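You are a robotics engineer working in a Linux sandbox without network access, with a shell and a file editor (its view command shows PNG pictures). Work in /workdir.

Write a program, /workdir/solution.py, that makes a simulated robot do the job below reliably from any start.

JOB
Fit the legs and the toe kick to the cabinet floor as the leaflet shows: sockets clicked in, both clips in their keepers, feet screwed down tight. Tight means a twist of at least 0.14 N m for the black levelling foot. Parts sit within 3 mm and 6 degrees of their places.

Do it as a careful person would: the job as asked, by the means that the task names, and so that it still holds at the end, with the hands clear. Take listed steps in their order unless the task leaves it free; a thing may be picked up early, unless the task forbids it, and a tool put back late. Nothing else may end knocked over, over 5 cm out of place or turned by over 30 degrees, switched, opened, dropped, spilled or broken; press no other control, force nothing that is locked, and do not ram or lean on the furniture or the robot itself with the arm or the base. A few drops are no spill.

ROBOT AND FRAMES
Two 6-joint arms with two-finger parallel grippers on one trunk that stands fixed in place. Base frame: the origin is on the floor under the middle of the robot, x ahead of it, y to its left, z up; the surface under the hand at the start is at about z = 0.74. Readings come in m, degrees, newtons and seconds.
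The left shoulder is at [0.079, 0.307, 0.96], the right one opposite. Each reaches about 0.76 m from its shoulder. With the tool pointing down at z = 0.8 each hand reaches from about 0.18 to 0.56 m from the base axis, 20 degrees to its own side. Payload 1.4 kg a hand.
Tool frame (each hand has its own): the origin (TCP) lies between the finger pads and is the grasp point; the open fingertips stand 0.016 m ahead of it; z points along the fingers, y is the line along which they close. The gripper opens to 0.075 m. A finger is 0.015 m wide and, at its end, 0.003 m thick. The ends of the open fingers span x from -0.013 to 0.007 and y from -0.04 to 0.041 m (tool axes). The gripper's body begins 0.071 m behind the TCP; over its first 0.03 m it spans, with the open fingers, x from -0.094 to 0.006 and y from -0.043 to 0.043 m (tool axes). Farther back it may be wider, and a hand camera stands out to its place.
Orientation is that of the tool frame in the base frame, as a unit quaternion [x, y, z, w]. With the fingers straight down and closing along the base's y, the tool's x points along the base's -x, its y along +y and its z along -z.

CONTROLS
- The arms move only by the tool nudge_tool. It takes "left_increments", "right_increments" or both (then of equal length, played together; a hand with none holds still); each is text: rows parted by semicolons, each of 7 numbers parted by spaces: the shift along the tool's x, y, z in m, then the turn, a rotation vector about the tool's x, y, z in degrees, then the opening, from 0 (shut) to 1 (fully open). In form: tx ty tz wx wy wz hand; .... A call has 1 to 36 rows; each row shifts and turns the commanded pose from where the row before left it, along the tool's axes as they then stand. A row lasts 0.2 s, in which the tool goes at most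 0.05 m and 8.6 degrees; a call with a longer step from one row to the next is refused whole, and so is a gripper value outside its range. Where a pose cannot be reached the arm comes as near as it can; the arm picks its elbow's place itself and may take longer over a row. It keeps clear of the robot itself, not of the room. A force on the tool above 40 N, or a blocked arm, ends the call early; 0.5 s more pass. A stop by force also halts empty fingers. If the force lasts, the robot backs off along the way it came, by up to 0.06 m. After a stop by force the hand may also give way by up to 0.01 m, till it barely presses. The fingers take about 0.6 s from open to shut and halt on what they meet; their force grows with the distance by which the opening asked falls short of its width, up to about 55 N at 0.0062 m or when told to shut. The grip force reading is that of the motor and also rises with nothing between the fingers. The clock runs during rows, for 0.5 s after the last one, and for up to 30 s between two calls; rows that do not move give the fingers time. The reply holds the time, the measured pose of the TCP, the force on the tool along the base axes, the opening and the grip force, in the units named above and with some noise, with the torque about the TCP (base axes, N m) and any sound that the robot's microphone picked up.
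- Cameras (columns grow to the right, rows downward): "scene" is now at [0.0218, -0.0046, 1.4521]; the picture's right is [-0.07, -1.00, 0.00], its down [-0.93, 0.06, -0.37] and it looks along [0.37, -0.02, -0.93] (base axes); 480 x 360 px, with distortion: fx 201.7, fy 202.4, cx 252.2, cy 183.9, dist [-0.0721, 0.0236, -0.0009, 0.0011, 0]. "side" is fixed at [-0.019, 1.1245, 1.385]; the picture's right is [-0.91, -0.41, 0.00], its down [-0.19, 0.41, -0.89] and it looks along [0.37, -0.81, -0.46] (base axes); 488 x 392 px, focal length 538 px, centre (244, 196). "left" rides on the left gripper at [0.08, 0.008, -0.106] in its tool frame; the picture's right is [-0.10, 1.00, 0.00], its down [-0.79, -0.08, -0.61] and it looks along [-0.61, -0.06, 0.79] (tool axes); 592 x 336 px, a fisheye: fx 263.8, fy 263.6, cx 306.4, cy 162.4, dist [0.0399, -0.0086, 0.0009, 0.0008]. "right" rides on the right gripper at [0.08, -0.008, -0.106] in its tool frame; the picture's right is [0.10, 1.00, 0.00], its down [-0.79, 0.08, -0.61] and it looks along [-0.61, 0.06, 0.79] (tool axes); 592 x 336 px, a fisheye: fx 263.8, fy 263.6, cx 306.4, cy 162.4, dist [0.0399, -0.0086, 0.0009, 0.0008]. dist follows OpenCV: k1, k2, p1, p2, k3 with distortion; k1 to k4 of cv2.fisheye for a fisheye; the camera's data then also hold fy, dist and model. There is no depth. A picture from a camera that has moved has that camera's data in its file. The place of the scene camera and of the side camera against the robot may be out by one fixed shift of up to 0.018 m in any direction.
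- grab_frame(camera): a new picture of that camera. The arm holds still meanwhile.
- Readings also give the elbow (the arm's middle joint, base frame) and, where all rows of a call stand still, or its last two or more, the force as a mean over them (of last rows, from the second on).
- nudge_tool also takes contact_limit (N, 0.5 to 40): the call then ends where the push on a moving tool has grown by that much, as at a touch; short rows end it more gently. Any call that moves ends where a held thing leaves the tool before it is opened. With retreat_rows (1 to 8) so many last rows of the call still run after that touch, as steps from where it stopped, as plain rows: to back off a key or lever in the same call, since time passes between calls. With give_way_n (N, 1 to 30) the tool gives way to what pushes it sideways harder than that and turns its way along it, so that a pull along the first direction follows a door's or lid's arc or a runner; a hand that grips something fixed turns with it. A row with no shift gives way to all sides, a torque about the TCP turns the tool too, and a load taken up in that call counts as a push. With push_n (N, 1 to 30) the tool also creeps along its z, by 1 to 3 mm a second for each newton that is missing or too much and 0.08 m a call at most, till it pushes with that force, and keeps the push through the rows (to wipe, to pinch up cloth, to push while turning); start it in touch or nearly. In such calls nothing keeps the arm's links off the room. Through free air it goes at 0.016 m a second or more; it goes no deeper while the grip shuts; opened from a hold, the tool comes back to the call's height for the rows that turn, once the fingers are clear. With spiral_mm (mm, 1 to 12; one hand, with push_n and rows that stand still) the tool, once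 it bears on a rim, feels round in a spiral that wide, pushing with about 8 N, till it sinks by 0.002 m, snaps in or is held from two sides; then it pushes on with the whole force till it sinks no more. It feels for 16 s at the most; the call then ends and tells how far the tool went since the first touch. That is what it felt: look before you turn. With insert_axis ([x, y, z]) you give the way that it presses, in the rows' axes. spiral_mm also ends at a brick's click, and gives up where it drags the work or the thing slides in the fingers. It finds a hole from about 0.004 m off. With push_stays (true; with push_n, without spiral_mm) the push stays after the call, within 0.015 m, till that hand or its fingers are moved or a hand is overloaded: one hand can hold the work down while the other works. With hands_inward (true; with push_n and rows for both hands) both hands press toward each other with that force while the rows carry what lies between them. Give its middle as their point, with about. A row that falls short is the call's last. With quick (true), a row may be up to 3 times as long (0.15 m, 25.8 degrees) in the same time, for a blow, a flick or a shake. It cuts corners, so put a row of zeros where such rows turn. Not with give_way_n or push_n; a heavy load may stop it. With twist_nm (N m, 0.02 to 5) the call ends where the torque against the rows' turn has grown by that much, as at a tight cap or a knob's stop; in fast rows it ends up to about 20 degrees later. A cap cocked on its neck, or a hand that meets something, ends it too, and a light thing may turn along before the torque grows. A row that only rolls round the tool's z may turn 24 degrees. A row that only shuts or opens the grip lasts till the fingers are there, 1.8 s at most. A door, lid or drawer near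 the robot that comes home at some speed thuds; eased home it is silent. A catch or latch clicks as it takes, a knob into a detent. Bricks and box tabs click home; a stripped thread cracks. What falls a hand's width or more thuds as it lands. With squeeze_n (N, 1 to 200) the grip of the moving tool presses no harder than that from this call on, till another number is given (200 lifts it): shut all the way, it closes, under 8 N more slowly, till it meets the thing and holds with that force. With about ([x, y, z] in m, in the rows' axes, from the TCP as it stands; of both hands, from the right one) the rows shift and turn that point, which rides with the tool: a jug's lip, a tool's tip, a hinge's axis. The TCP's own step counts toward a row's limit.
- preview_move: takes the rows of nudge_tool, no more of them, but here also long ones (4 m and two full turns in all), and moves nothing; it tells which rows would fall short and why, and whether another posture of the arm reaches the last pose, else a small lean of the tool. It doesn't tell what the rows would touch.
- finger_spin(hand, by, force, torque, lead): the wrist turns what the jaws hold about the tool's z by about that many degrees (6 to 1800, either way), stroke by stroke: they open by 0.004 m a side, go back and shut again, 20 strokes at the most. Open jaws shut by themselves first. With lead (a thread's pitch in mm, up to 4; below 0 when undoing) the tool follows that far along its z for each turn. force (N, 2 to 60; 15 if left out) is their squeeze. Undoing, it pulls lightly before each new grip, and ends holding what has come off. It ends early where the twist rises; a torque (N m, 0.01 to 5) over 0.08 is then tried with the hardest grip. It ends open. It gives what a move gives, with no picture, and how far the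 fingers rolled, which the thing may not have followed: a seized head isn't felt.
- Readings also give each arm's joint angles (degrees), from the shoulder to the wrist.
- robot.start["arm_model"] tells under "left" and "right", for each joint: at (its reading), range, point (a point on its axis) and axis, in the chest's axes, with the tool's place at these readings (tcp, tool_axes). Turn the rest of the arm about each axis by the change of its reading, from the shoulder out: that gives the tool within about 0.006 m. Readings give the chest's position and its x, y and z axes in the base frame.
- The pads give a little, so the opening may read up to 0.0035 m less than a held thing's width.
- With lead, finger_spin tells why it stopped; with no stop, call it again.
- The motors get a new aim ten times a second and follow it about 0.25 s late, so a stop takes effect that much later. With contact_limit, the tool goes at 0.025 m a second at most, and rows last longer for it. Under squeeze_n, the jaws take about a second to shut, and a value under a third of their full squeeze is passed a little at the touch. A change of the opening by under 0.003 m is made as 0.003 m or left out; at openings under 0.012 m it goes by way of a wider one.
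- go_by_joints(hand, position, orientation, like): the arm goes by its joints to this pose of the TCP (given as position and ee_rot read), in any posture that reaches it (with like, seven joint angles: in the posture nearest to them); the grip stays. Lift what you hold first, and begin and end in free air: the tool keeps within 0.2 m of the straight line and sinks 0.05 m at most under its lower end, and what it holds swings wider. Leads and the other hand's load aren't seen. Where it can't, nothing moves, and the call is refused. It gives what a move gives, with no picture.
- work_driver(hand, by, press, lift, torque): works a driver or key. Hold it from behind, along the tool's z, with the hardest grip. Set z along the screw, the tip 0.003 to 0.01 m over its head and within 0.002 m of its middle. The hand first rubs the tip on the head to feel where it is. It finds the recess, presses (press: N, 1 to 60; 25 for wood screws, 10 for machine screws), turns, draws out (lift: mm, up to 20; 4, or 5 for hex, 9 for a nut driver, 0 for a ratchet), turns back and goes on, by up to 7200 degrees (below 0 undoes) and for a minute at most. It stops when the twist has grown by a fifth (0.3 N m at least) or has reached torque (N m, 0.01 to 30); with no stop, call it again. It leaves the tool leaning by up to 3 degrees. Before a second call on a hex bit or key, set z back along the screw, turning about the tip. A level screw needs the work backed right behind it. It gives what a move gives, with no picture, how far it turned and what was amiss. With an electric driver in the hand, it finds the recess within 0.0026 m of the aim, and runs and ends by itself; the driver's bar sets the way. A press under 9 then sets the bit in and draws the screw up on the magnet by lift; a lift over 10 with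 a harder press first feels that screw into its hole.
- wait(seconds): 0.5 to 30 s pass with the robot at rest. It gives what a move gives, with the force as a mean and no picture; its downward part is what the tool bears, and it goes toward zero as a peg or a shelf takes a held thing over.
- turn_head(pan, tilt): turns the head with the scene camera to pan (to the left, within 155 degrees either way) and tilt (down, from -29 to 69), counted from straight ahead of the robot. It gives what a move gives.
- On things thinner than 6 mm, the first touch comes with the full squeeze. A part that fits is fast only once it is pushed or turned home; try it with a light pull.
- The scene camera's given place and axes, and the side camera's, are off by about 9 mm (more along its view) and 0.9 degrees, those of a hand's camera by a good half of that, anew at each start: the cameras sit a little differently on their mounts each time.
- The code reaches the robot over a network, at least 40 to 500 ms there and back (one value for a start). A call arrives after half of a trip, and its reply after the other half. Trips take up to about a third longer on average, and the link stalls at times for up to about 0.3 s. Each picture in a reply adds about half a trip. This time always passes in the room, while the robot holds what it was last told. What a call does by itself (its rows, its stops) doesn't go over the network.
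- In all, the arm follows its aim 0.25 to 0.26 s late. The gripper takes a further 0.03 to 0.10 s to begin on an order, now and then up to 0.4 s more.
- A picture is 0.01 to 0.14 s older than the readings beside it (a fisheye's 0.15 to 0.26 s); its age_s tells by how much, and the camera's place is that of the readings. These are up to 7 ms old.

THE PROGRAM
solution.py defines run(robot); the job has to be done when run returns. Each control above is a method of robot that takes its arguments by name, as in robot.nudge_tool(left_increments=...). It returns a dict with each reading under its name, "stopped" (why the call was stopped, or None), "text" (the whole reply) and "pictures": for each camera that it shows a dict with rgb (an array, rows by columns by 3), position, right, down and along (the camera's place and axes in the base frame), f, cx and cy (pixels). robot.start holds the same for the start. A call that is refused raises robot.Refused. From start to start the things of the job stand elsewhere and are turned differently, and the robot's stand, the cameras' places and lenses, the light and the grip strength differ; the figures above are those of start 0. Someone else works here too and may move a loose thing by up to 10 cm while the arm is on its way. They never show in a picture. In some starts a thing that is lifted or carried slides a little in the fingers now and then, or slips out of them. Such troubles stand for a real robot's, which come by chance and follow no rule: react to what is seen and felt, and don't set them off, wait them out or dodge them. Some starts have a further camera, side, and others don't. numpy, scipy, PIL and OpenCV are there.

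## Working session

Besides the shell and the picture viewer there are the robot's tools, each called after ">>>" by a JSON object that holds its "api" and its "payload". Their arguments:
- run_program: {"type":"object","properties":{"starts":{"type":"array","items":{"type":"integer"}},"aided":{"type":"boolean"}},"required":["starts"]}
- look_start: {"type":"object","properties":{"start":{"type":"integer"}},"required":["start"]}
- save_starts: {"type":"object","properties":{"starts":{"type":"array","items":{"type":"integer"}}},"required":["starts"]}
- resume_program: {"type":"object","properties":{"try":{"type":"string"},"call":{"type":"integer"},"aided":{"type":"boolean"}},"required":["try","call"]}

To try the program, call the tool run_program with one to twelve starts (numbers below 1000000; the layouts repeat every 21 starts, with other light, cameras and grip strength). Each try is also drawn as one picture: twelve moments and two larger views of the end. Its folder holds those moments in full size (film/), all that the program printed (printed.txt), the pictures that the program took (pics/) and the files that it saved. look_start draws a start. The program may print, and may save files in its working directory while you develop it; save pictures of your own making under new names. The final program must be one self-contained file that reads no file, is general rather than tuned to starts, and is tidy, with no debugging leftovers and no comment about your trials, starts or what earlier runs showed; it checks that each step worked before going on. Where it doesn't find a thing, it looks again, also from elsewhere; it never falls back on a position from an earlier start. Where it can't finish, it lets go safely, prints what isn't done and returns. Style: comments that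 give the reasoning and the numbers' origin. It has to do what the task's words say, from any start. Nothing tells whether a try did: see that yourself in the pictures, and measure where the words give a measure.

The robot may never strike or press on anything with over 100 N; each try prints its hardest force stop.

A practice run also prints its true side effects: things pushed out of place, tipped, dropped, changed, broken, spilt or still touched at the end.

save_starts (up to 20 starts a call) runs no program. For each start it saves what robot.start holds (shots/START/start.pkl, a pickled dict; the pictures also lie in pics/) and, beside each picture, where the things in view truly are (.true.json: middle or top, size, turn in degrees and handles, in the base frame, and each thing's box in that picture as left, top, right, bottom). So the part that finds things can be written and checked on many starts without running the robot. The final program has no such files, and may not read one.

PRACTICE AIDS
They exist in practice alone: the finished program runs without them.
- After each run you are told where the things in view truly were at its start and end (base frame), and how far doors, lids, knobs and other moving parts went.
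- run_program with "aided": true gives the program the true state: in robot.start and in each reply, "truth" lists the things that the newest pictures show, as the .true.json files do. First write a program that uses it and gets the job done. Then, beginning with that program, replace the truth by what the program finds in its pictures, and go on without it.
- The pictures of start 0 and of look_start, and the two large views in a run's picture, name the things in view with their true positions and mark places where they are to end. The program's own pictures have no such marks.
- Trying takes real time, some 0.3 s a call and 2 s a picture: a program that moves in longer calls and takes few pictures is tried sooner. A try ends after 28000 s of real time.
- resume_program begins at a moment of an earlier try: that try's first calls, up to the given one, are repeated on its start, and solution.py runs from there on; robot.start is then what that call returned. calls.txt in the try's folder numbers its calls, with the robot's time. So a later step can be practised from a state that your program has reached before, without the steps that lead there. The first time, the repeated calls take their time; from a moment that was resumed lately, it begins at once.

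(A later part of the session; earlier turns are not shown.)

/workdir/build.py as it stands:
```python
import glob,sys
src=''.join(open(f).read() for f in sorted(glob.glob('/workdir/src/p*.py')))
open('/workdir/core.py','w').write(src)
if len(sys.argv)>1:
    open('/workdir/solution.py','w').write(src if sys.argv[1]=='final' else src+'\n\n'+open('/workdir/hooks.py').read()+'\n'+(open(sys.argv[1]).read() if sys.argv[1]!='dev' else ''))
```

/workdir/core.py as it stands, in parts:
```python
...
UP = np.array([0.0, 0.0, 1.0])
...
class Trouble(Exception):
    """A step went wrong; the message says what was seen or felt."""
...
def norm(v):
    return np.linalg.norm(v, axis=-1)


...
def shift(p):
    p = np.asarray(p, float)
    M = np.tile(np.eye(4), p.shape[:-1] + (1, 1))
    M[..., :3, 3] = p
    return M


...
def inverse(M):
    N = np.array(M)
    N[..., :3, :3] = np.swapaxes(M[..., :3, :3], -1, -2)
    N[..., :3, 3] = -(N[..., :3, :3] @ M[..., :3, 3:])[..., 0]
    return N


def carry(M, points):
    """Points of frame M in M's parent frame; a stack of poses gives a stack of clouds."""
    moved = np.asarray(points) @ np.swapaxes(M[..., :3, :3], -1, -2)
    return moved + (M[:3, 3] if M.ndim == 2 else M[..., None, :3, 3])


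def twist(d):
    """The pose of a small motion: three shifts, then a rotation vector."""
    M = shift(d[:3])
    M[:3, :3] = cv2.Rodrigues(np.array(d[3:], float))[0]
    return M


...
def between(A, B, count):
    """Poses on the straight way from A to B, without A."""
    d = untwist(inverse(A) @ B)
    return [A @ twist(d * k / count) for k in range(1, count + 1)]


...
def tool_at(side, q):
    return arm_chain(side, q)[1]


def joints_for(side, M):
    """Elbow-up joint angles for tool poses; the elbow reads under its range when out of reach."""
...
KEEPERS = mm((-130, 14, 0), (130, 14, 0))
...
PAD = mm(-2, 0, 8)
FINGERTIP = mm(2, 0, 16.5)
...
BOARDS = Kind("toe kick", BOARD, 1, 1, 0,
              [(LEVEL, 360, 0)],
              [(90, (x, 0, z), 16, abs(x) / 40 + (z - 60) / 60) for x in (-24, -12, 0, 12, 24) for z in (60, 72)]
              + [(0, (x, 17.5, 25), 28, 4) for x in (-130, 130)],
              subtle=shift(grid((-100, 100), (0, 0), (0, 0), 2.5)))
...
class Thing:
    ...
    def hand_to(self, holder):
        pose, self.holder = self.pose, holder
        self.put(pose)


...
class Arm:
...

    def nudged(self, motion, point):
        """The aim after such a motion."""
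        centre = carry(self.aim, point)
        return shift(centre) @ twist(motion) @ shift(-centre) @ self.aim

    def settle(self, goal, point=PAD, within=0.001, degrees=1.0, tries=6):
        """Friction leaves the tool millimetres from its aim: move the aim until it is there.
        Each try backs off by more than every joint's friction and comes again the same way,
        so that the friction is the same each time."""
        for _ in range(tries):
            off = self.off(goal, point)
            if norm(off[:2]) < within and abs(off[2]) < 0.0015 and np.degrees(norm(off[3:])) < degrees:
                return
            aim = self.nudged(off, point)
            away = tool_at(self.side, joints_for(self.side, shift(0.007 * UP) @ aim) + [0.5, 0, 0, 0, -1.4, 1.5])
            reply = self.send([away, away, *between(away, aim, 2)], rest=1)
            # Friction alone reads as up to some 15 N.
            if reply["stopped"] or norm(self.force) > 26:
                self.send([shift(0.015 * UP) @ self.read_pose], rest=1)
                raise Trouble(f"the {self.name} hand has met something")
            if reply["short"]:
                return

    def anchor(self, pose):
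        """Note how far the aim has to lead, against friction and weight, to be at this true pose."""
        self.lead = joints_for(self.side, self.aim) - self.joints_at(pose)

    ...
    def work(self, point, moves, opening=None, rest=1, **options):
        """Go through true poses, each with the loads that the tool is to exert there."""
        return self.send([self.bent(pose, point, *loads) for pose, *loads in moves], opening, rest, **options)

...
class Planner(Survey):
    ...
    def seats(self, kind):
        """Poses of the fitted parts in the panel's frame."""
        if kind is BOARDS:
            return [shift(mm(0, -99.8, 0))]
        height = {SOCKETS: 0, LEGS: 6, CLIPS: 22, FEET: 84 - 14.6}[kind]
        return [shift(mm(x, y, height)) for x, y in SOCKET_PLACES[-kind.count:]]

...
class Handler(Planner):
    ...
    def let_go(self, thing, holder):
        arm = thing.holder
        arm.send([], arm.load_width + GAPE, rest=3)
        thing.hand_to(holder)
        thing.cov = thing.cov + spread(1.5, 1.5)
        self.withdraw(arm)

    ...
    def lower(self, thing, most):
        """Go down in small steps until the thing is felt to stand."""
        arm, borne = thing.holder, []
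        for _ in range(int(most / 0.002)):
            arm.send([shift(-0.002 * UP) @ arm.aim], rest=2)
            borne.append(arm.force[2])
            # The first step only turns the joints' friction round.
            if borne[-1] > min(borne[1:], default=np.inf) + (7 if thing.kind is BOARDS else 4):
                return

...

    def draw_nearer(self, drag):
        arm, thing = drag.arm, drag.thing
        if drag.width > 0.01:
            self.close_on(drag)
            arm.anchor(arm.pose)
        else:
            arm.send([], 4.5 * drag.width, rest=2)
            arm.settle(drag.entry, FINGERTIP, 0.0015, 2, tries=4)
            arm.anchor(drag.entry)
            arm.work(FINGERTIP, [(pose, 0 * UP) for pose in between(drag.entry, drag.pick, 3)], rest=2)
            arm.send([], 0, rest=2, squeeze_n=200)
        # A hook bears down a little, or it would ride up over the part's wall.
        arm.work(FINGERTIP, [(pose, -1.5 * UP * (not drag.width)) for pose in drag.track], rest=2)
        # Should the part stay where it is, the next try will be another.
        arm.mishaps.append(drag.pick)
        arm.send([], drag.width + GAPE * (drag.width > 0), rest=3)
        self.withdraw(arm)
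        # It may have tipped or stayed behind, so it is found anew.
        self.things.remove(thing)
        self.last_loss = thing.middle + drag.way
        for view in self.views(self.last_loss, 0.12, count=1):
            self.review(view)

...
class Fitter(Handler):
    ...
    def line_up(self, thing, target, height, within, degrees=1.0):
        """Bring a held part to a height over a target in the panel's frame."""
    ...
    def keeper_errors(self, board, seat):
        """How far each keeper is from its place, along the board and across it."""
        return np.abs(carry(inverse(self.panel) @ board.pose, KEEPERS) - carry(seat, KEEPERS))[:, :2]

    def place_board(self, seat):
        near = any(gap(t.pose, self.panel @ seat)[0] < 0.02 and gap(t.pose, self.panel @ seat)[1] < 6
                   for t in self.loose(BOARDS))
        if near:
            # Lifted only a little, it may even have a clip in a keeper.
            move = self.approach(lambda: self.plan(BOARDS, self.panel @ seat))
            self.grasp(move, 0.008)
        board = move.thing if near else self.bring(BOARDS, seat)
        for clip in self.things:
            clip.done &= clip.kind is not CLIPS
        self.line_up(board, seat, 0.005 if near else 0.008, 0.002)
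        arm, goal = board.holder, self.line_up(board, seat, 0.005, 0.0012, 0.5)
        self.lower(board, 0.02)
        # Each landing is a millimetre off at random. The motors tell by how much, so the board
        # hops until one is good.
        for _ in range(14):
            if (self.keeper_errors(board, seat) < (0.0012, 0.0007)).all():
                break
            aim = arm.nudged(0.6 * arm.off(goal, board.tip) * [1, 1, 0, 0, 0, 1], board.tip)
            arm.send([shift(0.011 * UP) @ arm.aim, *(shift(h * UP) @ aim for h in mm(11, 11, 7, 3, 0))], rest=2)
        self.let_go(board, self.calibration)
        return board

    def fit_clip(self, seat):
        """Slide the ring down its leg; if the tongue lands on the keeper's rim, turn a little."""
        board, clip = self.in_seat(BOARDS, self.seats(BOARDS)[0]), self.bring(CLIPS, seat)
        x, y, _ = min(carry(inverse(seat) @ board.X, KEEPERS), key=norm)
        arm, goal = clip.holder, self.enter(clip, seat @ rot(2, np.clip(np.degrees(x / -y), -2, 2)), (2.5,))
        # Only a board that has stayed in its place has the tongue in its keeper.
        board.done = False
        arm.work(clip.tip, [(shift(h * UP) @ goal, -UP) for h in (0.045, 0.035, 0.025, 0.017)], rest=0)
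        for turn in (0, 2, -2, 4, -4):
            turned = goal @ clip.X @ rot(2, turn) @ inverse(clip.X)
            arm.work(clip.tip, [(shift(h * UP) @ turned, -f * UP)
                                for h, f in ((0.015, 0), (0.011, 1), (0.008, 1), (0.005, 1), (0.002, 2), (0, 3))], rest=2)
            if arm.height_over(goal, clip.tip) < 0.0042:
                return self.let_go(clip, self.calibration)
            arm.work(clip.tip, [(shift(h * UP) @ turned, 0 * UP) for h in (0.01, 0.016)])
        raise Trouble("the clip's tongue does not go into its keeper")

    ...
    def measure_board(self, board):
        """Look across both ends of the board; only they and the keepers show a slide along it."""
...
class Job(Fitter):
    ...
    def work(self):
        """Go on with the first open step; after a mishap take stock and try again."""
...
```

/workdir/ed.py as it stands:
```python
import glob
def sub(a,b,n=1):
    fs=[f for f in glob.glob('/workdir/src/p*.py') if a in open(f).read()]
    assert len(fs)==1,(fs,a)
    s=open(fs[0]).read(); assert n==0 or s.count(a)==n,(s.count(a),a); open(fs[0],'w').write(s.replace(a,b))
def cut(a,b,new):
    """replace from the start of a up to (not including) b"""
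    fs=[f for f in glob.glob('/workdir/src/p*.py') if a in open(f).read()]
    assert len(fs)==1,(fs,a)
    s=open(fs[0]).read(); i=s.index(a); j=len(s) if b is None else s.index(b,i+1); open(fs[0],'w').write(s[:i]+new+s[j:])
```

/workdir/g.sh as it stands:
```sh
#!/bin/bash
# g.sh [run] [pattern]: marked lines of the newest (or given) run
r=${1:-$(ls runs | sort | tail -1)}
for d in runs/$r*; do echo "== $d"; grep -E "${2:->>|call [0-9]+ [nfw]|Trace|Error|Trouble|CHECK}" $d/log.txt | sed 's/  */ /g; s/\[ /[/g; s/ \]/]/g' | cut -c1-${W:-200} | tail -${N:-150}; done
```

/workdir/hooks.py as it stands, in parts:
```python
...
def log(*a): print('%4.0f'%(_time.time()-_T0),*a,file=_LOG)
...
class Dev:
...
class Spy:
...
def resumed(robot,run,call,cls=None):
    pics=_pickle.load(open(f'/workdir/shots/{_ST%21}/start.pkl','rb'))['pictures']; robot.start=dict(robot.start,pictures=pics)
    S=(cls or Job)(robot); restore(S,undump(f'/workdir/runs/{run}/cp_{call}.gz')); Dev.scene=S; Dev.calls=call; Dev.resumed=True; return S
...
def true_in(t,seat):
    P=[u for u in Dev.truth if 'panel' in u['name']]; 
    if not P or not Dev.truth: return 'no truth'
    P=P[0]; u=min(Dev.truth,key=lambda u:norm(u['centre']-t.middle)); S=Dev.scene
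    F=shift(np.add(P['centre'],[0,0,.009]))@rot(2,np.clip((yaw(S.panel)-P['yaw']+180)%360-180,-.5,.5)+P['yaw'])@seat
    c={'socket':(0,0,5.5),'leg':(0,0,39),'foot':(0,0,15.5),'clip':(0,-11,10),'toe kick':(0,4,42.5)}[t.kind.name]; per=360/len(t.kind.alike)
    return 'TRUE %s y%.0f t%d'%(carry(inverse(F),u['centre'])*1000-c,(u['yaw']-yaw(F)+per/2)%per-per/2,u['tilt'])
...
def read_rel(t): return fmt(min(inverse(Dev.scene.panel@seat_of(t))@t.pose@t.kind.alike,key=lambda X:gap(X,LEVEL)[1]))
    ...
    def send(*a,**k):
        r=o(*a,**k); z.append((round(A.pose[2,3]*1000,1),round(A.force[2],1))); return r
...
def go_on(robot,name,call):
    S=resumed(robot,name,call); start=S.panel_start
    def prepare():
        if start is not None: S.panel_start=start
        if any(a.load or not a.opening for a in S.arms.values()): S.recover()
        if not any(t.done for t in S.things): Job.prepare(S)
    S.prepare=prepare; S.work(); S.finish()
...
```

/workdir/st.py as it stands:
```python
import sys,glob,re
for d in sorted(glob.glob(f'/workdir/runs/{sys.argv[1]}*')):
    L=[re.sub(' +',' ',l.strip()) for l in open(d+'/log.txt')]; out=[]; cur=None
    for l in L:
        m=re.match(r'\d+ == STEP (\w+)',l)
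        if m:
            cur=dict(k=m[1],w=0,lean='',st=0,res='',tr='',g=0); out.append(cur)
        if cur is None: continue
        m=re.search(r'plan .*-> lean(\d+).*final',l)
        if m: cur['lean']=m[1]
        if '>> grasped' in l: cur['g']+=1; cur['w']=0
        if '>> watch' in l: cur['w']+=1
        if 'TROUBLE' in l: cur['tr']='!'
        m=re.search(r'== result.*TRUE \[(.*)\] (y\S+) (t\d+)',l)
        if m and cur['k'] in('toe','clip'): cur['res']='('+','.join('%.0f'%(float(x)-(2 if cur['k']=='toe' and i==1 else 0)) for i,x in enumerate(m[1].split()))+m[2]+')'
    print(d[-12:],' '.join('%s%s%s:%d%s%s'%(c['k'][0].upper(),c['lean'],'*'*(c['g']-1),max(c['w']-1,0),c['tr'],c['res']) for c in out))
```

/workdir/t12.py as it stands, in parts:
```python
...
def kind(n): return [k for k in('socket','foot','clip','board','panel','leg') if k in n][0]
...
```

```bash
cd /workdir && for s in 117 125 140; do echo "=== $s"; awk '/== STEP toe/{p=1} /== STEP clip/{p=0} p' runs/048_start$s/log.txt | grep -E ">>|plan|TROUBLE|settle|STEP" | sed 's/  */ /g; s/\[ /[/g; s/ \]/]/g' | cut -c1-260 | head -42; done
```

```text
=== 117
 469 == STEP toe kick [552. -65.] call 355 t642 cpu58
 469 plan toe kick [256 -12 783] right c3.3 g136 w0.0 lean15 room23 roll23 -> lean15 room9 roll-107 [552 -65 758] final 0.0s
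 477 plan toe kick [257 -12 783] right c3.3 g136 w0.0 lean15 room23 roll23 -> lean15 room9 roll-107 [552 -65 758] final 0.1s
 479 settle 2 [-1. 1.1 0.] [0.2 -0.1 0.] F3
 479 settle 1 [-0.2 0.3 0.6] [-0. 0. 0.] F3
 480 >> grasped toe kick w15.8 call 366
 490 >> watch 60 q0.92 [-6.8 7. 19.5] [0.6 2.3 0.9] TRUE [-6.7 8.7 20.5] y1 t2
 491 settle 1 [-0.7 1.1 -1.5] [0.3 0.1 0.] F3
 492 >> watch 61 q0.90 [-1.1 -0.9 9.4] [-0.1 0.3 -0.2] TRUE [-2.6 1.8 10.5] y-0 t1
 493 settle 1 [0. 0.5 0.3] [0. -0.2 -0.1] F5
 498 >> lower 829.7:-1.6 826.5:-1.9 825.3:-1.9 823.7:-0.4 823.4:1.7 823.1:4.4 822.9:7.9 [3.9 1.1 -2.6] [0.3 -1.3 0.1]
 535 >> check_board [-3.2 -0.5 -2.4] [0. -0.2 -0.] TRUE [-5.6 0.7 -0.5] y-0 t0
 535 plan toe kick [547 -69 798] right c4.1 g78 w0.3 lean15 room11 roll-105 -> lean15 room10 roll-105 [552 -65 758] final 0.0s
 541 plan toe kick [548 -69 801] right c4.3 g78 w0.3 lean15 room10 roll-105 -> lean15 room10 roll-105 [552 -65 758] final 0.0s
 542 settle 2 [1.4 0.5 -1.] [-0. -0.3 0.] F1
 543 settle 1 [-0.1 -0.2 -0.6] [-0.2 0.1 -0.3] F2
 545 >> grasped toe kick w15.8 call 414
 548 >> watch 65 q0.90 [-5.5 -1.2 2.3] [0.1 0.9 0.] TRUE [-8.6 1.7 2.5] y-0 t1
 553 settle 4 [0.7 1.5 1.5] [0.2 -0.2 0.1] F4
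 555 >> watch 66 q0.63 [-1.3 0.7 3.6] [0.1 0.2 -0.1] TRUE [-3.7 3.7 3.5] y-0 t0
 558 settle 3 [-0.4 -0.8 1.2] [-0.2 -0. 0.] F7
 561 >> lower 829.4:-2.5 827.4:-3.5 825.8:1.2 825.2:4.2 [2.3 1.9 -0.6] [0.3 -0.8 -0.]
 584 >> check_board [3.4 3.6 -1.5] [0.1 -0. -0.1] TRUE [-4.7 4.7 -0.5] y-0 t0
 584 plan toe kick [542 -62 799] right c4.1 g78 w0.3 lean15 room11 roll-106 -> lean15 room10 roll-105 [552 -66 758] final 0.0s
 590 plan toe kick [544 -62 800] right c4.2 g78 w0.3 lean15 room10 roll-106 -> lean15 room10 roll-105 [552 -66 758] final 0.0s
 591 settle 2 [-0.3 -0. 1.1] [-0.3 0.2 -0.] F0
 593 settle 4 [0. -0.6 -1.5] [0. 0.1 0.] F2
 595 >> grasped toe kick w15.8 call 457
 597 >> watch 70 q0.93 [0.6 1.8 3.4] [0.4 0.8 0.1] TRUE [-7.7 4.7 3.5] y-0 t1
 603 settle 5 [-0.7 -1.1 -1.] [0.1 -0. -0.] F2
 605 >> watch 71 q0.93 [1.2 -0.6 5.9] [0. 0.1 0.1] TRUE [-6.7 2.7 6.5] y-0 t0
 610 settle 5 [-3.4 0.4 -3.6] [-0.3 0.5 0.2] F6
 616 >> lower 834.2:-2.2 833.7:-2.7 831.8:-1.7 829.5:-2.4 828.2:-0.4 827.3:2.6 826.9:5.2 [2.3 -0.5 -1.] [0.1 -1.1 -0.1]
 637 >> check_board [-5.3 1.6 -0.8] [0.2 0. -0.6] TRUE [-12.6 2.6 -0.5] y-0 t0
 637 plan toe kick [545 -71 799] right c4.0 g78 w0.3 lean15 room11 roll-105 -> lean15 room10 roll-105 [552 -66 758] final 0.1s
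 642 plan toe kick [547 -72 800] right c4.1 g78 w0.3 lean15 room11 roll-105 -> lean15 room10 roll-105 [552 -66 758] final 0.0s
 644 settle 2 [-0.4 -0. 0.3] [-0.2 0.1 0.] F1
 645 settle 1 [0.7 -0.7 1.2] [0.1 -0. 0.3] F4
 647 >> grasped toe kick w15.8 call 502
 649 >> watch 75 q0.89 [-7.5 -0.1 4.1] [0.2 0.7 -0.6] TRUE [-14.6 2.6 2.5] y-0 t1
 652 settle 2 [-0.2 0.2 0.4] [0.4 0.2 -0.1] F2
 654 >> watch 76 q0.82 [0.2 0. 5.5] [-0.3 0.1 -0.] TRUE [-6.7 3.7 3.5] y-0 t0
=== 125
 538 == STEP toe kick [545. -25.] call 427 t745 cpu71
 538 plan toe kick [248 20 783] right c4.3 g78 w0.3 lean15 room18 roll20 -> lean15 room7 roll-111 [545 -25 758] final 0.0s
 545 plan toe kick [247 20 783] right c4.3 g78 w0.3 lean15 room18 roll20 -> lean15 room7 roll-111 [545 -25 758] final 0.0s
 546 settle 2 [1.1 0. -0.2] [0.1 0. 0.2] F2
 547 settle 2 [0.6 -0.7 -1.3] [-0.2 0.2 -0.2] F2
 549 >> grasped toe kick w15.8 call 438
 560 >> watch 60 q0.91 [-5.9 -5.2 18.5] [-0.3 1.9 -0.3] TRUE [-5.6 -0.1 16.5] y0 t2
 565 settle 4 [-0.2 -0.1 -0.9] [0. 0.1 -0.2] F5
 567 >> watch 61 q0.42 [0.1 -0.1 9.2] [-0. 0. 0.2] TRUE [1.5 4.7 7.5] y0 t1
 574 settle 5 [-2. -0.8 -0.5] [0. 0.5 0.2] F8
 581 >> lower 828.4:-3.2 826.6:2.5 826.3:3.7 825.7:1.9 825.3:2.8 824.8:5.6 824.4:11.5 [4.2 2.1 -0.7] [0.5 -1.6 -0.]
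 614 >> check_board [-3.4 0.2 -0.6] [-0. -0.1 0.1] TRUE [-3.6 2.9 -0.5] y0 t0
 614 plan toe kick [539 -28 800] right c5.1 g77 w0.3 lean23 room9 roll-109 -> lean22 room8 roll-110 [545 -25 758] final 0.0s
 621 plan toe kick [538 -28 801] right c5.1 g77 w0.3 lean22 room9 roll-109 -> lean22 room8 roll-110 [545 -25 758] final 0.0s
 624 settle 3 [-2.6 -1. -5.3] [-0.2 0.2 0.3] F3
 625 settle 2 [0.4 0.5 0.2] [0.2 -0.1 0.3] F6
 627 >> grasped toe kick w15.8 call 493
 630 >> watch 65 q0.74 [-3.1 -1.9 4.9] [-0. -0.3 -0.4] TRUE [-3.6 0.9 1.5] y0 t0
 631 settle 1 [1.6 1.1 -0.9] [0.1 -0.2 -0.1] F7
 634 >> watch 66 q0.89 [-1.6 1.3 4.7] [0.3 0.5 0.2] TRUE [-3.6 2.9 2.5] y0 t1
 639 settle 5 [0.7 0.1 1.6] [0. -0.1 -0.3] F4
 647 >> lower 827.7:-2.2 826.9:0.4 826.7:1.0 826.1:3.2 825.6:4.9 825.2:5.5 825.2:6.7 825.0:8.9 [4.1 1.6 0.5] [0.3 -1.9 0.]
 678 >> check_board [-5.1 -1.5 -0.7] [-0.1 -0.1 -0.2] TRUE [-5.5 1.9 -0.5] y0 t0
 678 plan toe kick [541 -31 800] right c5.0 g77 w0.3 lean23 room9 roll-109 -> lean22 room8 roll-110 [545 -25 758] final 0.0s
 685 plan toe kick [540 -30 802] right c5.1 g77 w0.3 lean22 room9 roll-109 -> lean22 room8 roll-110 [546 -25 758] final 0.0s
 687 settle 3 [-1.8 -0.7 -2.5] [-0.4 0.5 0.] F4
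 689 settle 2 [-0.3 0.1 0.3] [0. -0.2 0.3] F6
 691 >> grasped toe kick w15.8 call 541
 693 >> watch 70 q0.89 [-8.2 -3.8 5.9] [0.2 1.4 -0.4] TRUE [-8.6 -2. 4.5] y-1 t1
 699 settle 4 [-0.1 1.1 1.] [0.5 0.1 -0.1] F3
 700 >> watch 71 q0.75 [-1.1 -0.6 5.1] [-0.3 0.2 -0.1] TRUE [-2.5 1.8 1.5] y0 t0
 706 settle 5 [0.6 -1.2 1.4] [-0.3 -0. -0.1] F5
 716 >> lower 828.7:-0.3 828.3:3.1 828.1:4.1 827.6:5.0 827.1:6.6 826.9:6.8 826.5:6.9 826.2:7.3 826.1:10.2 [5.9 2. 1.2] [0.3 -2.5 0.]
 743 >> check_board [-5.4 -1.8 0.1] [-0. 0.1 -0.5] TRUE [-7.5 2. -0.5] y-1 t0
 743 plan toe kick [541 -31 801] right c5.0 g77 w0.3 lean22 room9 roll-109 -> lean22 room9 roll-109 [546 -26 758] final 0.0s
 750 plan toe kick [541 -32 802] right c5.1 g77 w0.3 lean22 room9 roll-109 -> lean22 room8 roll-110 [546 -26 758] final 0.0s
 751 settle 2 [1.7 -0. -1.] [-0.1 -0.3 0.] F4
 752 settle 1 [-0.7 -0.5 -1.1] [0.1 0.1 -0.1] F2
 754 >> grasped toe kick w15.8 call 591
 756 >> watch 75 q0.88 [-5.9 -7.7 4.] [-0.2 0.7 -0.3] TRUE [-7.7 -5. 2.5] y0 t1
 763 settle 5 [-0.9 0.5 -1.6] [0.2 -0. 0.2] F3
 765 >> watch 76 q0.82 [-0.5 -1.5 7.] [-0.1 0.2 -0.2] TRUE [-2.5 1.8 4.5] y0 t0
=== 140
 681 == STEP toe kick [556. 92.] call 494 t1013 cpu88
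 683 plan toe kick [456 -287 783] right c8.9 g139 w0.0 lean7 room27 roll-21 -> lean8 room18 roll24 [280 100 740] STAGE 2.0s
 691 plan toe kick [456 -286 784] right c8.9 g139 w0.0 lean7 room27 roll-22 -> lean8 room18 roll24 [280 100 740] STAGE 1.6s
 693 settle 1 [0.8 1.7 -0.] [0.9 -0.3 0.1] F1
 695 settle 2 [-0.2 -0. -1.4] [-0.1 0.3 -0.1] F0
 696 >> grasped toe kick w15.8 call 504
 704 >> watch 68 q0.68 [-22.2 274. 6.4] [-0.9 -0.4 -174.8] TRUE [-21.7 263.5 4.5] y-176 t1
 706 settle 1 [-1.5 -0.1 -1.1] [0.1 0. -0.9] F5
 710 >> lower 817.5:-2.0 815.4:-3.2 813.0:-3.1 811.0:-2.9 810.7:4.3 [-14.8 274.9 -16.3] [0. -0.3 -173.4]
 711 plan toe kick [288 101 782] left c4.2 g121 w0.0 lean15 room28 roll-35 -> lean15 room7 roll99 [556 92 758] final 0.1s
 719 plan toe kick [288 103 783] left c4.0 g121 w0.0 lean15 room28 roll-36 -> lean15 room7 roll99 [556 92 758] final 0.0s
 720 settle 1 [1.4 -0.8 -0.5] [-0.2 -0.2 0.] F2
 722 settle 3 [-1. 0.6 0.4] [0. 0.2 0.] F2
 724 >> grasped toe kick w15.8 call 526
 734 >> watch 70 q0.49 [3.9 5.5 22.1] [0.5 -1.8 0.9] TRUE [-0.3 8.4 14.5] y-1 t3
 736 settle 2 [-1.5 0.7 -0.5] [0.4 -0.1 0.5] F3
 739 >> watch 71 q0.65 [0. 1.4 7.3] [2.4 0.1 -2.4] TRUE [-0.7 1.4 0.5] y-2 t0
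 747 settle 5 [-0.1 -0.3 -0.8] [-0.1 0.1 0.] F8
 756 >> lower 830.8:3.5 830.5:7.6 829.9:11.4 829.6:12.8 829.4:12.7 828.7:13.8 828.6:17.6 [-0.1 0.5 3.] [-0.2 0.4 -0.1]
 767 >> check_board [-0.7 -3. -0.3] [0.1 0.1 0.4] TRUE [-0.5 -0.6 -0.5] y1 t0
 767 plan toe kick [552 92 800] left c5.6 g120 w0.0 lean23 room8 roll98 -> lean22 room9 roll97 [555 92 758] final 0.0s
 771 plan toe kick [553 92 801] left c6.0 g120 w0.0 lean23 room8 roll98 -> lean22 room9 roll97 [555 92 758] final 0.0s
 773 settle 3 [1.3 0.3 0.4] [0.1 -0.1 0.] F4
 775 settle 4 [0.1 -1.1 -1.2] [0.1 -0.2 -0.1] F3
 778 >> grasped toe kick w15.8 call 568
 782 >> watch 75 q0.79 [-1. -5.3 0.5] [-1.1 -0.1 -0.] TRUE [-0.5 -0.6 0.5] y0 t1
 787 settle 5 [-1.4 -0.1 -4.2] [0.1 0.3 0.4] F2
 790 >> watch 76 q0.82 [-0.2 -1.3 9.8] [-0.6 0.3 -0.4] TRUE [1.3 2.5 9.5] y0 t0
 796 settle 5 [2.5 0.3 3.5] [0.1 -0.5 -0.1] F8
 806 >> lower 824.0:-1.1 823.6:0.3 823.4:3.8 823.0:4.5 822.1:3.1 821.9:8.0 [-0.8 2.7 -1.3] [0.2 0.3 0.1]
 826 >> check_board [1.5 1.3 -0.5] [0. 0. 0.1] TRUE [2.2 3.6 -0.5] y0 t0
 826 plan toe kick [548 95 800] left c5.1 g120 w0.0 lean23 room9 roll97 -> lean22 room9 roll97 [555 92 758] final 0.0s
 830 plan toe kick [549 94 801] left c5.2 g120 w0.0 lean23 room9 roll97 -> lean22 room9 roll97 [555 92 758] final 0.0s
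 832 settle 2 [-1.5 -0.2 0.9] [-0. 0.1 0.] F5
 835 settle 4 [0.1 0.1 0.4] [-0. -0.2 0.2] F1
 837 >> grasped toe kick w15.8 call 613
 839 >> watch 80 q0.80 [3.2 -3.2 3.4] [-1.2 -0.6 -0.6] TRUE [3.4 1.7 2.5] y0 t1
 845 settle 4 [-1. 0.2 -0.5] [0. 0.1 0.1] F2
 848 >> watch 81 q0.79 [-0.1 -0.7 5.2] [-0.1 0.1 -0.1] TRUE [1.2 3.5 4.5] y0 t0
 848 settle 0 [-0.6 0.2 -0.2] [0.1 0.1 0.1] F8
 853 >> lower 826.9:-2.1 824.8:-2.4 823.9:3.2 823.1:1.2 822.7:5.1 [-1.1 -1. -0.6] [-0.4 0.5 -0.1]
 878 >> check_board [2.3 2. -0.4] [0. 0.1 0.] TRUE [3.2 3.7 -0.5] y0 t0
```

```bash
cd /workdir && sed -i "s/'toe kick':(0,4,42.5)/'toe kick':(0,6.2,42)/" hooks.py && sed -i "s/-(2 if cur\['k'\]=='toe' and i==1 else 0)//" st.py && cat > ed22.py <<'EOF'
from ed import *
cut('''    def settle(self, goal, point=PAD''','''    def anchor(self, pose):''','''    def come_again(self, motion, point):
        """Move the aim, backing off by more than every joint's friction and coming again the
        same way, so that the friction is the same each time. False at the end of the reach."""
        centre = carry(self.aim, point)
        aim = shift(centre) @ twist(motion) @ shift(-centre) @ self.aim
        away = tool_at(self.side, joints_for(self.side, shift(0.007 * UP) @ aim) + [0.5, 0, 0, 0, -1.4, 1.5])
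        reply = self.send([away, away, *between(away, aim, 2)], rest=1)
        # Friction alone reads as up to some 15 N.
        if reply["stopped"] or norm(self.force) > 26:
            self.send([shift(0.015 * UP) @ self.read_pose], rest=1)
            raise Trouble(f"the {self.name} hand has met something")
        return not reply["short"]

    def settle(self, goal, point=PAD, within=0.001, degrees=1.0, tries=6):
        """Friction leaves the tool millimetres from its aim: move the aim until it is there.
        What is left after two tries is partly chance, and is made up for only by half."""
        for k in range(tries):
            off = self.off(goal, point)
            if norm(off[:2]) < within and abs(off[2]) < 0.0015 and np.degrees(norm(off[3:])) < degrees:
                return
            if not self.come_again(off if k < 2 else off / 2, point):
                return

''')
cut('''    def nudged(self, motion, point):''','''    def come_again(''','')
cut('''        self.line_up(board, seat, 0.005 if near else 0.008, 0.002)''','''    def fit_clip(self, seat):''','''        self.line_up(board, seat, 0.005 if near else 0.008, 0.002)
        arm, goal = board.holder, shift(0.004 * UP) @ self.line_up(board, seat, 0.004, 0.0012, 0.5)
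        # Pressing it down would bend the wrist and push the board along by millimetres. So it is
        # lined up just above the panel, and slides the last bit as the fingers ease.
        for _ in range(30):
            heights = carry(inverse(self.panel) @ board.pose, KEEPERS)[:, 2]
            if (self.keeper_errors(board, seat) < (0.0008, 0.0006)).all() and np.abs(heights - 0.004).max() < 0.002:
                break
            arm.come_again(0.4 * arm.off(goal, board.tip), board.tip)
        self.release(board)
        return board

    def release(self, board):
        self.let_go(board, self.calibration)

''')
cut('''            arm.settle(drag.entry, FINGERTIP, 0.0015, 2, tries=4)''','''        # A hook bears down''','''            self.reach_in(drag)
            arm.send([], 0, rest=2, squeeze_n=200)
''')
sub('''    def draw_nearer(self, drag):''','''    def reach_in(self, drag):
        """A stretched arm comes to rest some 3 mm off at random, so it may need several goes."""
        arm = drag.arm
        for _ in range(6):
            arm.settle(drag.entry, FINGERTIP, 0.0015, 2, tries=8)
            if norm(arm.off(drag.entry, FINGERTIP)[:3]) < 0.0025:
                arm.anchor(arm.pose)
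                arm.work(FINGERTIP, [(pose, 0 * UP) for pose in between(drag.entry, drag.pick, 3)], rest=2)
                if norm(arm.off(drag.pick, FINGERTIP)[:3]) < 0.004:
                    return
                arm.work(FINGERTIP, [(pose, 0 * UP) for pose in between(drag.pick, drag.entry, 3)])
        raise Trouble(f"the fingers do not get to the {drag.thing.kind.name}")

    def draw_nearer(self, drag):''')
EOF
python3 ed22.py && grep -n "nudged" src/*; cat > e9.py <<'EOF'
@guarded
def run(robot):
    S=resumed(robot,'048_start117',355); seat=S.seats(BOARDS)[0]
    for k in range(6):
        def release(board):
            arm=board.holder; log('>> release',k%2,Dev.calls,read_rel(board))
            if k%2: arm.send([],rest=5,squeeze_n=1)
            S.let_go(board,S.calibration)
        S.release=release
        board=S.place_board(seat); S.measure_board(board); board.hand_to(None)
EOF
python3 build.py e9.py
```

```text
(no output)
```

>>> {"api": "resume_program", "payload": {"try": "048_start117", "call": 355, "aided": true}}

```text
start 117: the program ran to its end; ended at 1047 s after 202 calls; force stops 0; side effects: none; picture: runs/051_start117/film.png
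truly, at the start (base frame, m): cabinet floor panel middle [0.452, -0.064, 0.749], turned 89.0 degrees; grey cabinet leg middle [0.659, 0.19, 0.779], turned 58.0 degrees; grey cabinet leg middle [0.64, 0.266, 0.779], turned 106.0 degrees; grey cabinet leg middle [0.38, -0.443, 0.779], turned -179.0 degrees; grey cabinet leg middle [0.496, -0.445, 0.779], turned 159.0 degrees; blue toe kick clip middle [0.366, 0.201, 0.75], turned -98.0 degrees; blue toe kick clip middle [0.294, -0.498, 0.75], turned -109.0 degrees; brown toe kick board middle [0.256, -0.012, 0.782], turned -96.0 degrees; black leg socket middle [0.243, -0.257, 0.756], turned -161.0 degrees; black levelling foot middle [0.506, 0.213, 0.755], turned 32.0 degrees; black leg socket middle [0.416, -0.542, 0.756], turned -30.0 degrees; black levelling foot middle [0.237, 0.225, 0.755], turned 71.0 degrees; black leg socket middle [0.571, -0.546, 0.756], turned 0.0 degrees; black levelling foot middle [0.309, 0.438, 0.755], turned 121.0 degrees; black leg socket middle [0.635, -0.364, 0.756], turned 127.0 degrees; black levelling foot middle [0.508, 0.419, 0.755], turned 126.0 degrees
truly, at the end (base frame, m): cabinet floor panel middle [0.452, -0.064, 0.749], turned 89.0 degrees; grey cabinet leg middle [0.37, -0.193, 0.803], turned -1.0 degrees; grey cabinet leg middle [0.499, 0.066, 0.803], turned 89.0 degrees; grey cabinet leg middle [0.495, -0.194, 0.803], turned -180.0 degrees; grey cabinet leg middle [0.374, 0.068, 0.803], turned -92.0 degrees; blue toe kick clip middle [0.366, 0.201, 0.75], turned -98.0 degrees; blue toe kick clip middle [0.294, -0.498, 0.75], turned -109.0 degrees; brown toe kick board middle [0.547, -0.065, 0.8], turned 89.0 degrees; black leg socket middle [0.495, -0.194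, 0.764], turned -91.0 degrees; black levelling foot middle [0.506, 0.213, 0.755], turned 32.0 degrees; black leg socket middle [0.499, 0.066, 0.764], turned -91.0 degrees; black levelling foot middle [0.237, 0.225, 0.755], turned 71.0 degrees; black leg socket middle [0.374, 0.067, 0.764], turned -91.0 degrees; black levelling foot middle [0.309, 0.438, 0.755], turned 121.0 degrees; black leg socket middle [0.37, -0.193, 0.764], turned 89.0 degrees; black levelling foot middle [0.508, 0.419, 0.755], turned 126.0 degrees
```

```bash
cd /workdir && W=260 ./g.sh "" ">>|Trace|Error|call [0-9]+ [nfw]"
```

```text
== runs/051_start117
 348 >> grasped toe kick w15.8 call 366
 357 >> watch 2 q0.92 [-6.9 7. 18.5] [0.5 2. 0.8] TRUE [-5.7 6.5 21.] y1 t2
 359 >> watch 3 q0.90 [-0.7 0.3 6.7] [0.1 0.4 0.] TRUE [-0.6 0.6 8.] y-0 t0
 362 >> release 0 376 [0.6 -0.2 3.5] [-0. -0.1 -0.1]
 373 >> check_board [-0.4 -0. -0.6] [0.1 -0. -0.] TRUE [0.3 -0.4 0.] y-0 t0
 386 >> grasped toe kick w15.8 call 397
 389 >> watch 7 q0.74 [0.9 0.7 3.] [0.4 -0.1 -0.1] TRUE [-1.7 0.6 2.] y-0 t1
 394 >> watch 8 q0.91 [-2.2 0.1 5.4] [0. 0.5 0.4] TRUE [-4.7 0.5 6.] y-0 t1
 416 >> release 1 423 [-0.4 -0. 3.2] [-0.1 0.1 -0.1]
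 429 >> check_board [-1.1 -1.6 -0.7] [0.1 -0.1 -0.2] TRUE [-0.7 -1.4 0.] y-0 t0
 442 >> grasped toe kick w15.8 call 443
 444 >> watch 12 q0.85 [-2.1 2.8 2.9] [1.1 0.8 -0.2] TRUE [-2.7 1.6 3.] y-0 t1
 450 >> watch 13 q0.92 [-0.1 0.1 4.1] [0.2 -0. 0.] TRUE [-0.7 0.6 5.] y-0 t1
 450 >> release 0 450 [-0.1 0.1 4.1] [0.2 -0. 0.]
 463 >> check_board [-1. -0.8 -0.7] [0.1 -0. 0.2] TRUE [-0.7 -0.4 0.] y-0 t0
 473 >> grasped toe kick w15.8 call 469
 476 >> watch 17 q0.79 [-0.7 0.4 3.8] [0. 0.4 0.2] TRUE [-1.7 0.6 2.] y-0 t1
 478 >> watch 18 q0.73 [-1. 0.5 3.9] [0.1 0.5 0.3] TRUE [-2.7 1.6 2.] y-0 t1
 492 >> release 1 487 [-0. -0.3 3.4] [-0.1 0. 0.]
 506 >> check_board [-0.4 -0.8 -0.5] [0.1 -0. -0.1] TRUE [0.3 -0.4 0.] y-0 t0
 520 >> grasped toe kick w15.8 call 510
 523 >> watch 22 q0.85 [-1.3 -0. 5.2] [0.4 0.6 0.] TRUE [-2.7 0.6 3.] y-0 t1
 525 >> watch 23 q0.84 [-1.3 0.2 5.3] [0.3 0.7 0.] TRUE [-2.7 0.6 3.] y-0 t1
 536 >> release 0 522 [-0.8 -0.1 3.9] [-0.2 0.2 0.]
 550 >> check_board [-1. 1.6 -0.9] [0.1 -0.1 0.1] TRUE [-0.7 1.6 0.] y-0 t0
 562 >> grasped toe kick w15.8 call 541
 564 >> watch 27 q0.93 [0.2 1.5 2.3] [-0.3 0.5 -0.1] TRUE [-1.7 2.6 3.] y-0 t1
 569 >> watch 28 q0.83 [0.5 -0. 4.5] [0. -0. 0.] TRUE [0.3 1.6 5.] y-0 t0
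 569 >> release 1 547 [0.5 -0. 4.5] [0. -0. 0.]
 583 >> check_board [-0.2 -1.9 -0.6] [0.1 -0.1 -0.3] TRUE [0.3 -1.4 0.] y-0 t0
```

```bash
cd /workdir && cat > ed23.py <<'EOF'
from ed import *
sub('''        self.release(board)
        return board

    def release(self, board):
        self.let_go(board, self.calibration)
''','''        self.let_go(board, self.calibration)
        return board
''')
sub('''            if borne[-1] > min(borne[1:], default=np.inf) + (7 if thing.kind is BOARDS else 4):''','''            if borne[-1] > min(borne[1:], default=np.inf) + (6 if thing.kind is BOARDS else 4):''')
EOF
python3 ed23.py && cat > e9.py <<'EOF'
@guarded
def run(robot):
    go_on(robot,'048_start112',1033)
EOF
python3 build.py e9.py
```

```text
(no output)
```

>>> {"api": "resume_program", "payload": {"try": "048_start112", "call": 1033, "aided": true}}

```text
start 112: the program ran to its end; ended at 2888 s after 259 calls; force stops 1, the hardest at 40 N; side effects: none; picture: runs/052_start112/film.png
truly, at the start (base frame, m): cabinet floor panel middle [0.466, -0.081, 0.749], turned -89.0 degrees; grey cabinet leg middle [0.522, 0.386, 0.779], turned -20.0 degrees; grey cabinet leg middle [0.439, 0.226, 0.779], turned -111.0 degrees; grey cabinet leg middle [0.312, -0.528, 0.779], turned -60.0 degrees; grey cabinet leg middle [0.511, -0.45, 0.779], turned -61.0 degrees; blue toe kick clip middle [0.549, 0.169, 0.75], turned -73.0 degrees; blue toe kick clip middle [0.682, -0.356, 0.75], turned 88.0 degrees; brown toe kick board middle [0.283, 0.071, 0.782], turned -94.0 degrees; black leg socket middle [0.35, -0.335, 0.759], turned -90.0 degrees; black levelling foot middle [0.529, 0.271, 0.757], turned -135.0 degrees; black leg socket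 middle [0.262, -0.369, 0.756], turned 44.0 degrees; black levelling foot middle [0.336, 0.409, 0.755], turned 138.0 degrees; black leg socket middle [0.413, -0.592, 0.756], turned -106.0 degrees; black levelling foot middle [0.662, 0.231, 0.755], turned 120.0 degrees; black leg socket middle [0.59, -0.335, 0.759], turned -90.0 degrees; black levelling foot middle [0.612, 0.43, 0.755], turned 105.0 degrees
truly, at the end (base frame, m): cabinet floor panel middle [0.466, -0.081, 0.749], turned -89.0 degrees; grey cabinet leg middle [0.544, 0.05, 0.803], turned -90.0 degrees; grey cabinet leg middle [0.42, 0.049, 0.803], turned -179.0 degrees; grey cabinet leg middle [0.547, -0.21, 0.803], turned 0.0 degrees; grey cabinet leg middle [0.422, -0.211, 0.803], turned 0.0 degrees; blue toe kick clip middle [0.412, -0.212, 0.79], turned -89.0 degrees; blue toe kick clip middle [0.409, 0.049, 0.79], turned -90.0 degrees; brown toe kick board middle [0.373, -0.081, 0.8], turned -89.0 degrees; black leg socket middle [0.422, -0.211, 0.764], turned -90.0 degrees; black levelling foot middle [0.42, 0.049, 0.843], turned -55.0 degrees; black leg socket middle [0.544, 0.05, 0.764], turned 90.0 degrees; black levelling foot middle [0.547, -0.21, 0.843], turned 93.0 degrees; black leg socket middle [0.547, -0.21, 0.764], turned -90.0 degrees; black levelling foot middle [0.422, -0.211, 0.843], turned -73.0 degrees; black leg socket middle [0.419, 0.049, 0.764], turned -90.0 degrees; black levelling foot middle [0.544, 0.05, 0.843], turned 31.0 degrees
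Setback: the left hand has met something.
Setback: the left hand has met something.
Setback: the fingers closed to 0.018 m on the foot.
Setback: the left arm was stopped on its way: stopped in row 17 (left hand): the force on the tool passed its limit at 40 N (the readings are from after the stop); the commanded pose is now the measured one.
```

```bash
cd /workdir; W=220 N=70 ./g.sh "" "plan|grasped|watch|lower|TROUBLE|== |add|Trace|Error|call [0-9]+ [nfw]"
```

```text
== runs/052_start112
1208 == STEP foot [419. 47.] call 1033 t0 cpu2
1208 plan foot [626 -18 756] right c11.5 g30 w0.0 lean45 room14 roll-8 -> lean45 room28 roll-2 [300 200 740] STAGE 0.3s
1213 add foot [2 -3 -2] y0 t177/180 d0.16
1214 plan foot [629 -20 757] right c37.7 g54 w3.0 lean42 room11 roll-8 -> lean45 room28 roll11 [300 200 771] STAGE 1.3s
1221 >> grasped foot w46.3 call 1043
1227 >> watch 2 q0.55 [-160.5 -114.3 -33.6] [-49. -171. -0.] TRUE [-157.4 -114.5 -64.9] y-6 t178
1235 >> lower 763.0:1.4 761.9:0.9 759.2:2.0 758.9:3.1 758.6:3.5 758.2:4.5 757.9:7.0 [-158.7 -116.4 -56.6] [-88.5 -154.7 -0.1]
1238 plan foot [303 206 757] left c23.7 g91 w3.0 lean35 room24 roll50 -> lean52 room13 roll84 [300 200 763] STAGE 1.3s
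1247 plan foot [303 203 765] left c20.9 g43 w0.0 lean37 room24 roll49 -> lean52 room13 roll83 [300 200 763] STAGE 1.4s
1251 !! TROUBLE the left hand has met something call 1067 pic 3 attempt step fit_foot bring carry_out grasp close_on settle come_again
1254 == STEP foot [419. 47.] call 1069 t2339 cpu11
1255 plan foot [303 203 765] left c21.2 g43 w0.0 lean36 room24 roll28 -> lean54 room29 roll-29 [300 -200 763] STAGE 1.3s
1260 plan foot [302 203 766] left c21.3 g43 w0.0 lean37 room23 roll28 -> lean54 room29 roll-29 [300 -200 763] STAGE 1.3s
1264 !! TROUBLE the left hand has met something call 1079 pic 5 attempt step fit_foot bring carry_out grasp close_on settle come_again
1267 == STEP foot [419. 46.] call 1081 t2366 cpu15
1268 plan foot [302 203 766] left c21.2 g43 w0.0 lean37 room24 roll-52 -> lean54 room29 roll-29 [300 -200 763] STAGE 1.5s
1275 plan foot [301 202 765] left c21.5 g42 w0.0 lean45 room26 roll-47 -> lean45 room13 roll-81 [300 200 763] STAGE 1.4s
1281 !! TROUBLE the fingers closed to 0.018 m on the foot call 1092 pic 7 attempt step fit_foot bring carry_out grasp close_on
1282 call 1093 nudge_tool {} left hand out of reach, approached as far as the arm can: row 1 (row 1: the arm can't take that pose from this posture; short by 0.0 m and 6.0 degrees)
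1286 == STEP foot [418. 46.] call 1095 t2403 cpu18
1288 plan foot [301 202 765] right c21.8 g7 w0.0 lean53 room30 roll11 -> lean40 room9 roll-84 [300 -200 763] STAGE 1.5s
1298 plan foot [298 201 760] left c22.8 g7 w0.0 lean51 room8 roll-69 -> lean37 room14 roll85 [300 200 763] STAGE 1.4s
1310 plan foot [299 208 759] left c24.4 g43 w0.0 lean38 room13 roll10 -> lean54 room29 roll-29 [300 -200 763] STAGE 1.5s
1316 add socket!=foot [-121 -107 4] y-58 t92/180 d0.24
1318 plan foot [300 204 765] left c22.8 g43 w0.0 lean38 room11 roll9 -> lean54 room29 roll-29 [300 -200 763] STAGE 1.4s
1324 plan foot [301 203 765] left c23.0 g43 w0.0 lean39 room11 roll9 -> lean54 room29 roll-29 [300 -200 763] STAGE 1.5s
1329 plan foot [301 205 765] left c23.9 g43 w0.0 lean40 room9 roll9 -> lean54 room29 roll-29 [300 -200 763] STAGE 1.6s
1334 add socket!=foot [-117 -69 11] y-58 t92/180 d0.22
1335 plan foot [301 203 766] right c29.6 g7 w0.0 lean50 room30 roll-2 -> lean40 room9 roll-84 [300 -200 763] STAGE 1.3s
1344 add foot [-1 -4 4] y0 t179/180 d0.14
1346 plan foot [300 201 759] right c26.0 g55 w3.0 lean54 room29 roll-2 -> lean40 room9 roll-83 [300 -200 763] STAGE 1.5s
1352 >> grasped foot w46.3 call 1129
1361 >> watch 16 q0.58 [-18.9 -124.1 -39.1] [-1.4 -92.3 -1.4] TRUE [-35.5 -124.9 -57.9] y-2 t90
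1370 >> lower 775.2:1.2 773.5:1.4 772.6:0.9 771.4:2.5 771.2:4.1 770.6:19.4 [-17. -118.6 -63.1] [-0.3 -88.3 -0.4]
1375 plan foot [308 -182 768] left c11.6 g18 w0.0 lean46 room29 roll-33 -> lean45 room30 roll69 [420 240 740] STAGE 1.3s
1384 plan foot [303 -179 765] left c11.2 g18 w0.0 lean44 room29 roll-32 -> lean45 room30 roll69 [420 240 740] STAGE 1.3s
1389 >> grasped foot w46.3 call 1153
1397 call 1155 nudge_tool {} stopped in row 17 (left hand): the force on the tool passed its limit at 40 N (the readings are from after the stop); the commanded pose is now the measured one
1397 !! TROUBLE the left arm was stopped on its way: stopped in row 17 (left hand): the force on the tool passed its limit at 40 N (the readings are from after the stop); the commanded pose is now the measured one call 1
1402 plan foot [168 527 987] left c6.5 g0 w0.0 lean45 room15 roll73 -> lean45 room15 roll73 [520 240 740] STAGE 0.1s
1408 >> watch 19 q0.86 [-193.7 -21.7 -63.7] [1.2 1.8 -2.3] TRUE [-190.5 -23.2 -67.9] y4 t6
1414 >> lower 781.1:6.1 780.6:7.6 780.8:11.2 780.4:11.3 780.3:14.2 [-192. -20.9 -78.6] [0.5 -1.3 -1.3]
1415 == STEP foot [418. 47.] call 1169 t2604 cpu47
1415 plan foot [516 240 766] left c1.8 g25 w0.0 lean6 room16 roll19 -> lean7 room18 roll-11 [418 47 827] final 0.0s
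1418 plan foot [517 239 759] left c2.5 g25 w0.0 lean8 room17 roll20 -> lean7 room18 roll-11 [418 47 827] final 0.0s
1423 >> grasped foot w46.1 call 1177
1426 >> watch 21 q0.70 [-0.3 -2.1 30.5] [0.1 1. -0.] TRUE [1.6 -1.9 30.1] y4 t2
1430 >> watch 22 q0.72 [0.5 0.3 21.4] [0.5 -1.5 0.1] TRUE [0.6 1.1 21.1] y4 t1
1602 call 1269 nudge_tool {'twist_nm': 0.07} stopped in row 9 (left hand): the torque grew by the amount asked; the commanded pose is now the measured one
1632 == result foot True [-0. 0. 0.] [0. 0. 0.] TRUE [-0.4 0.1 0.1] y4 t0
```

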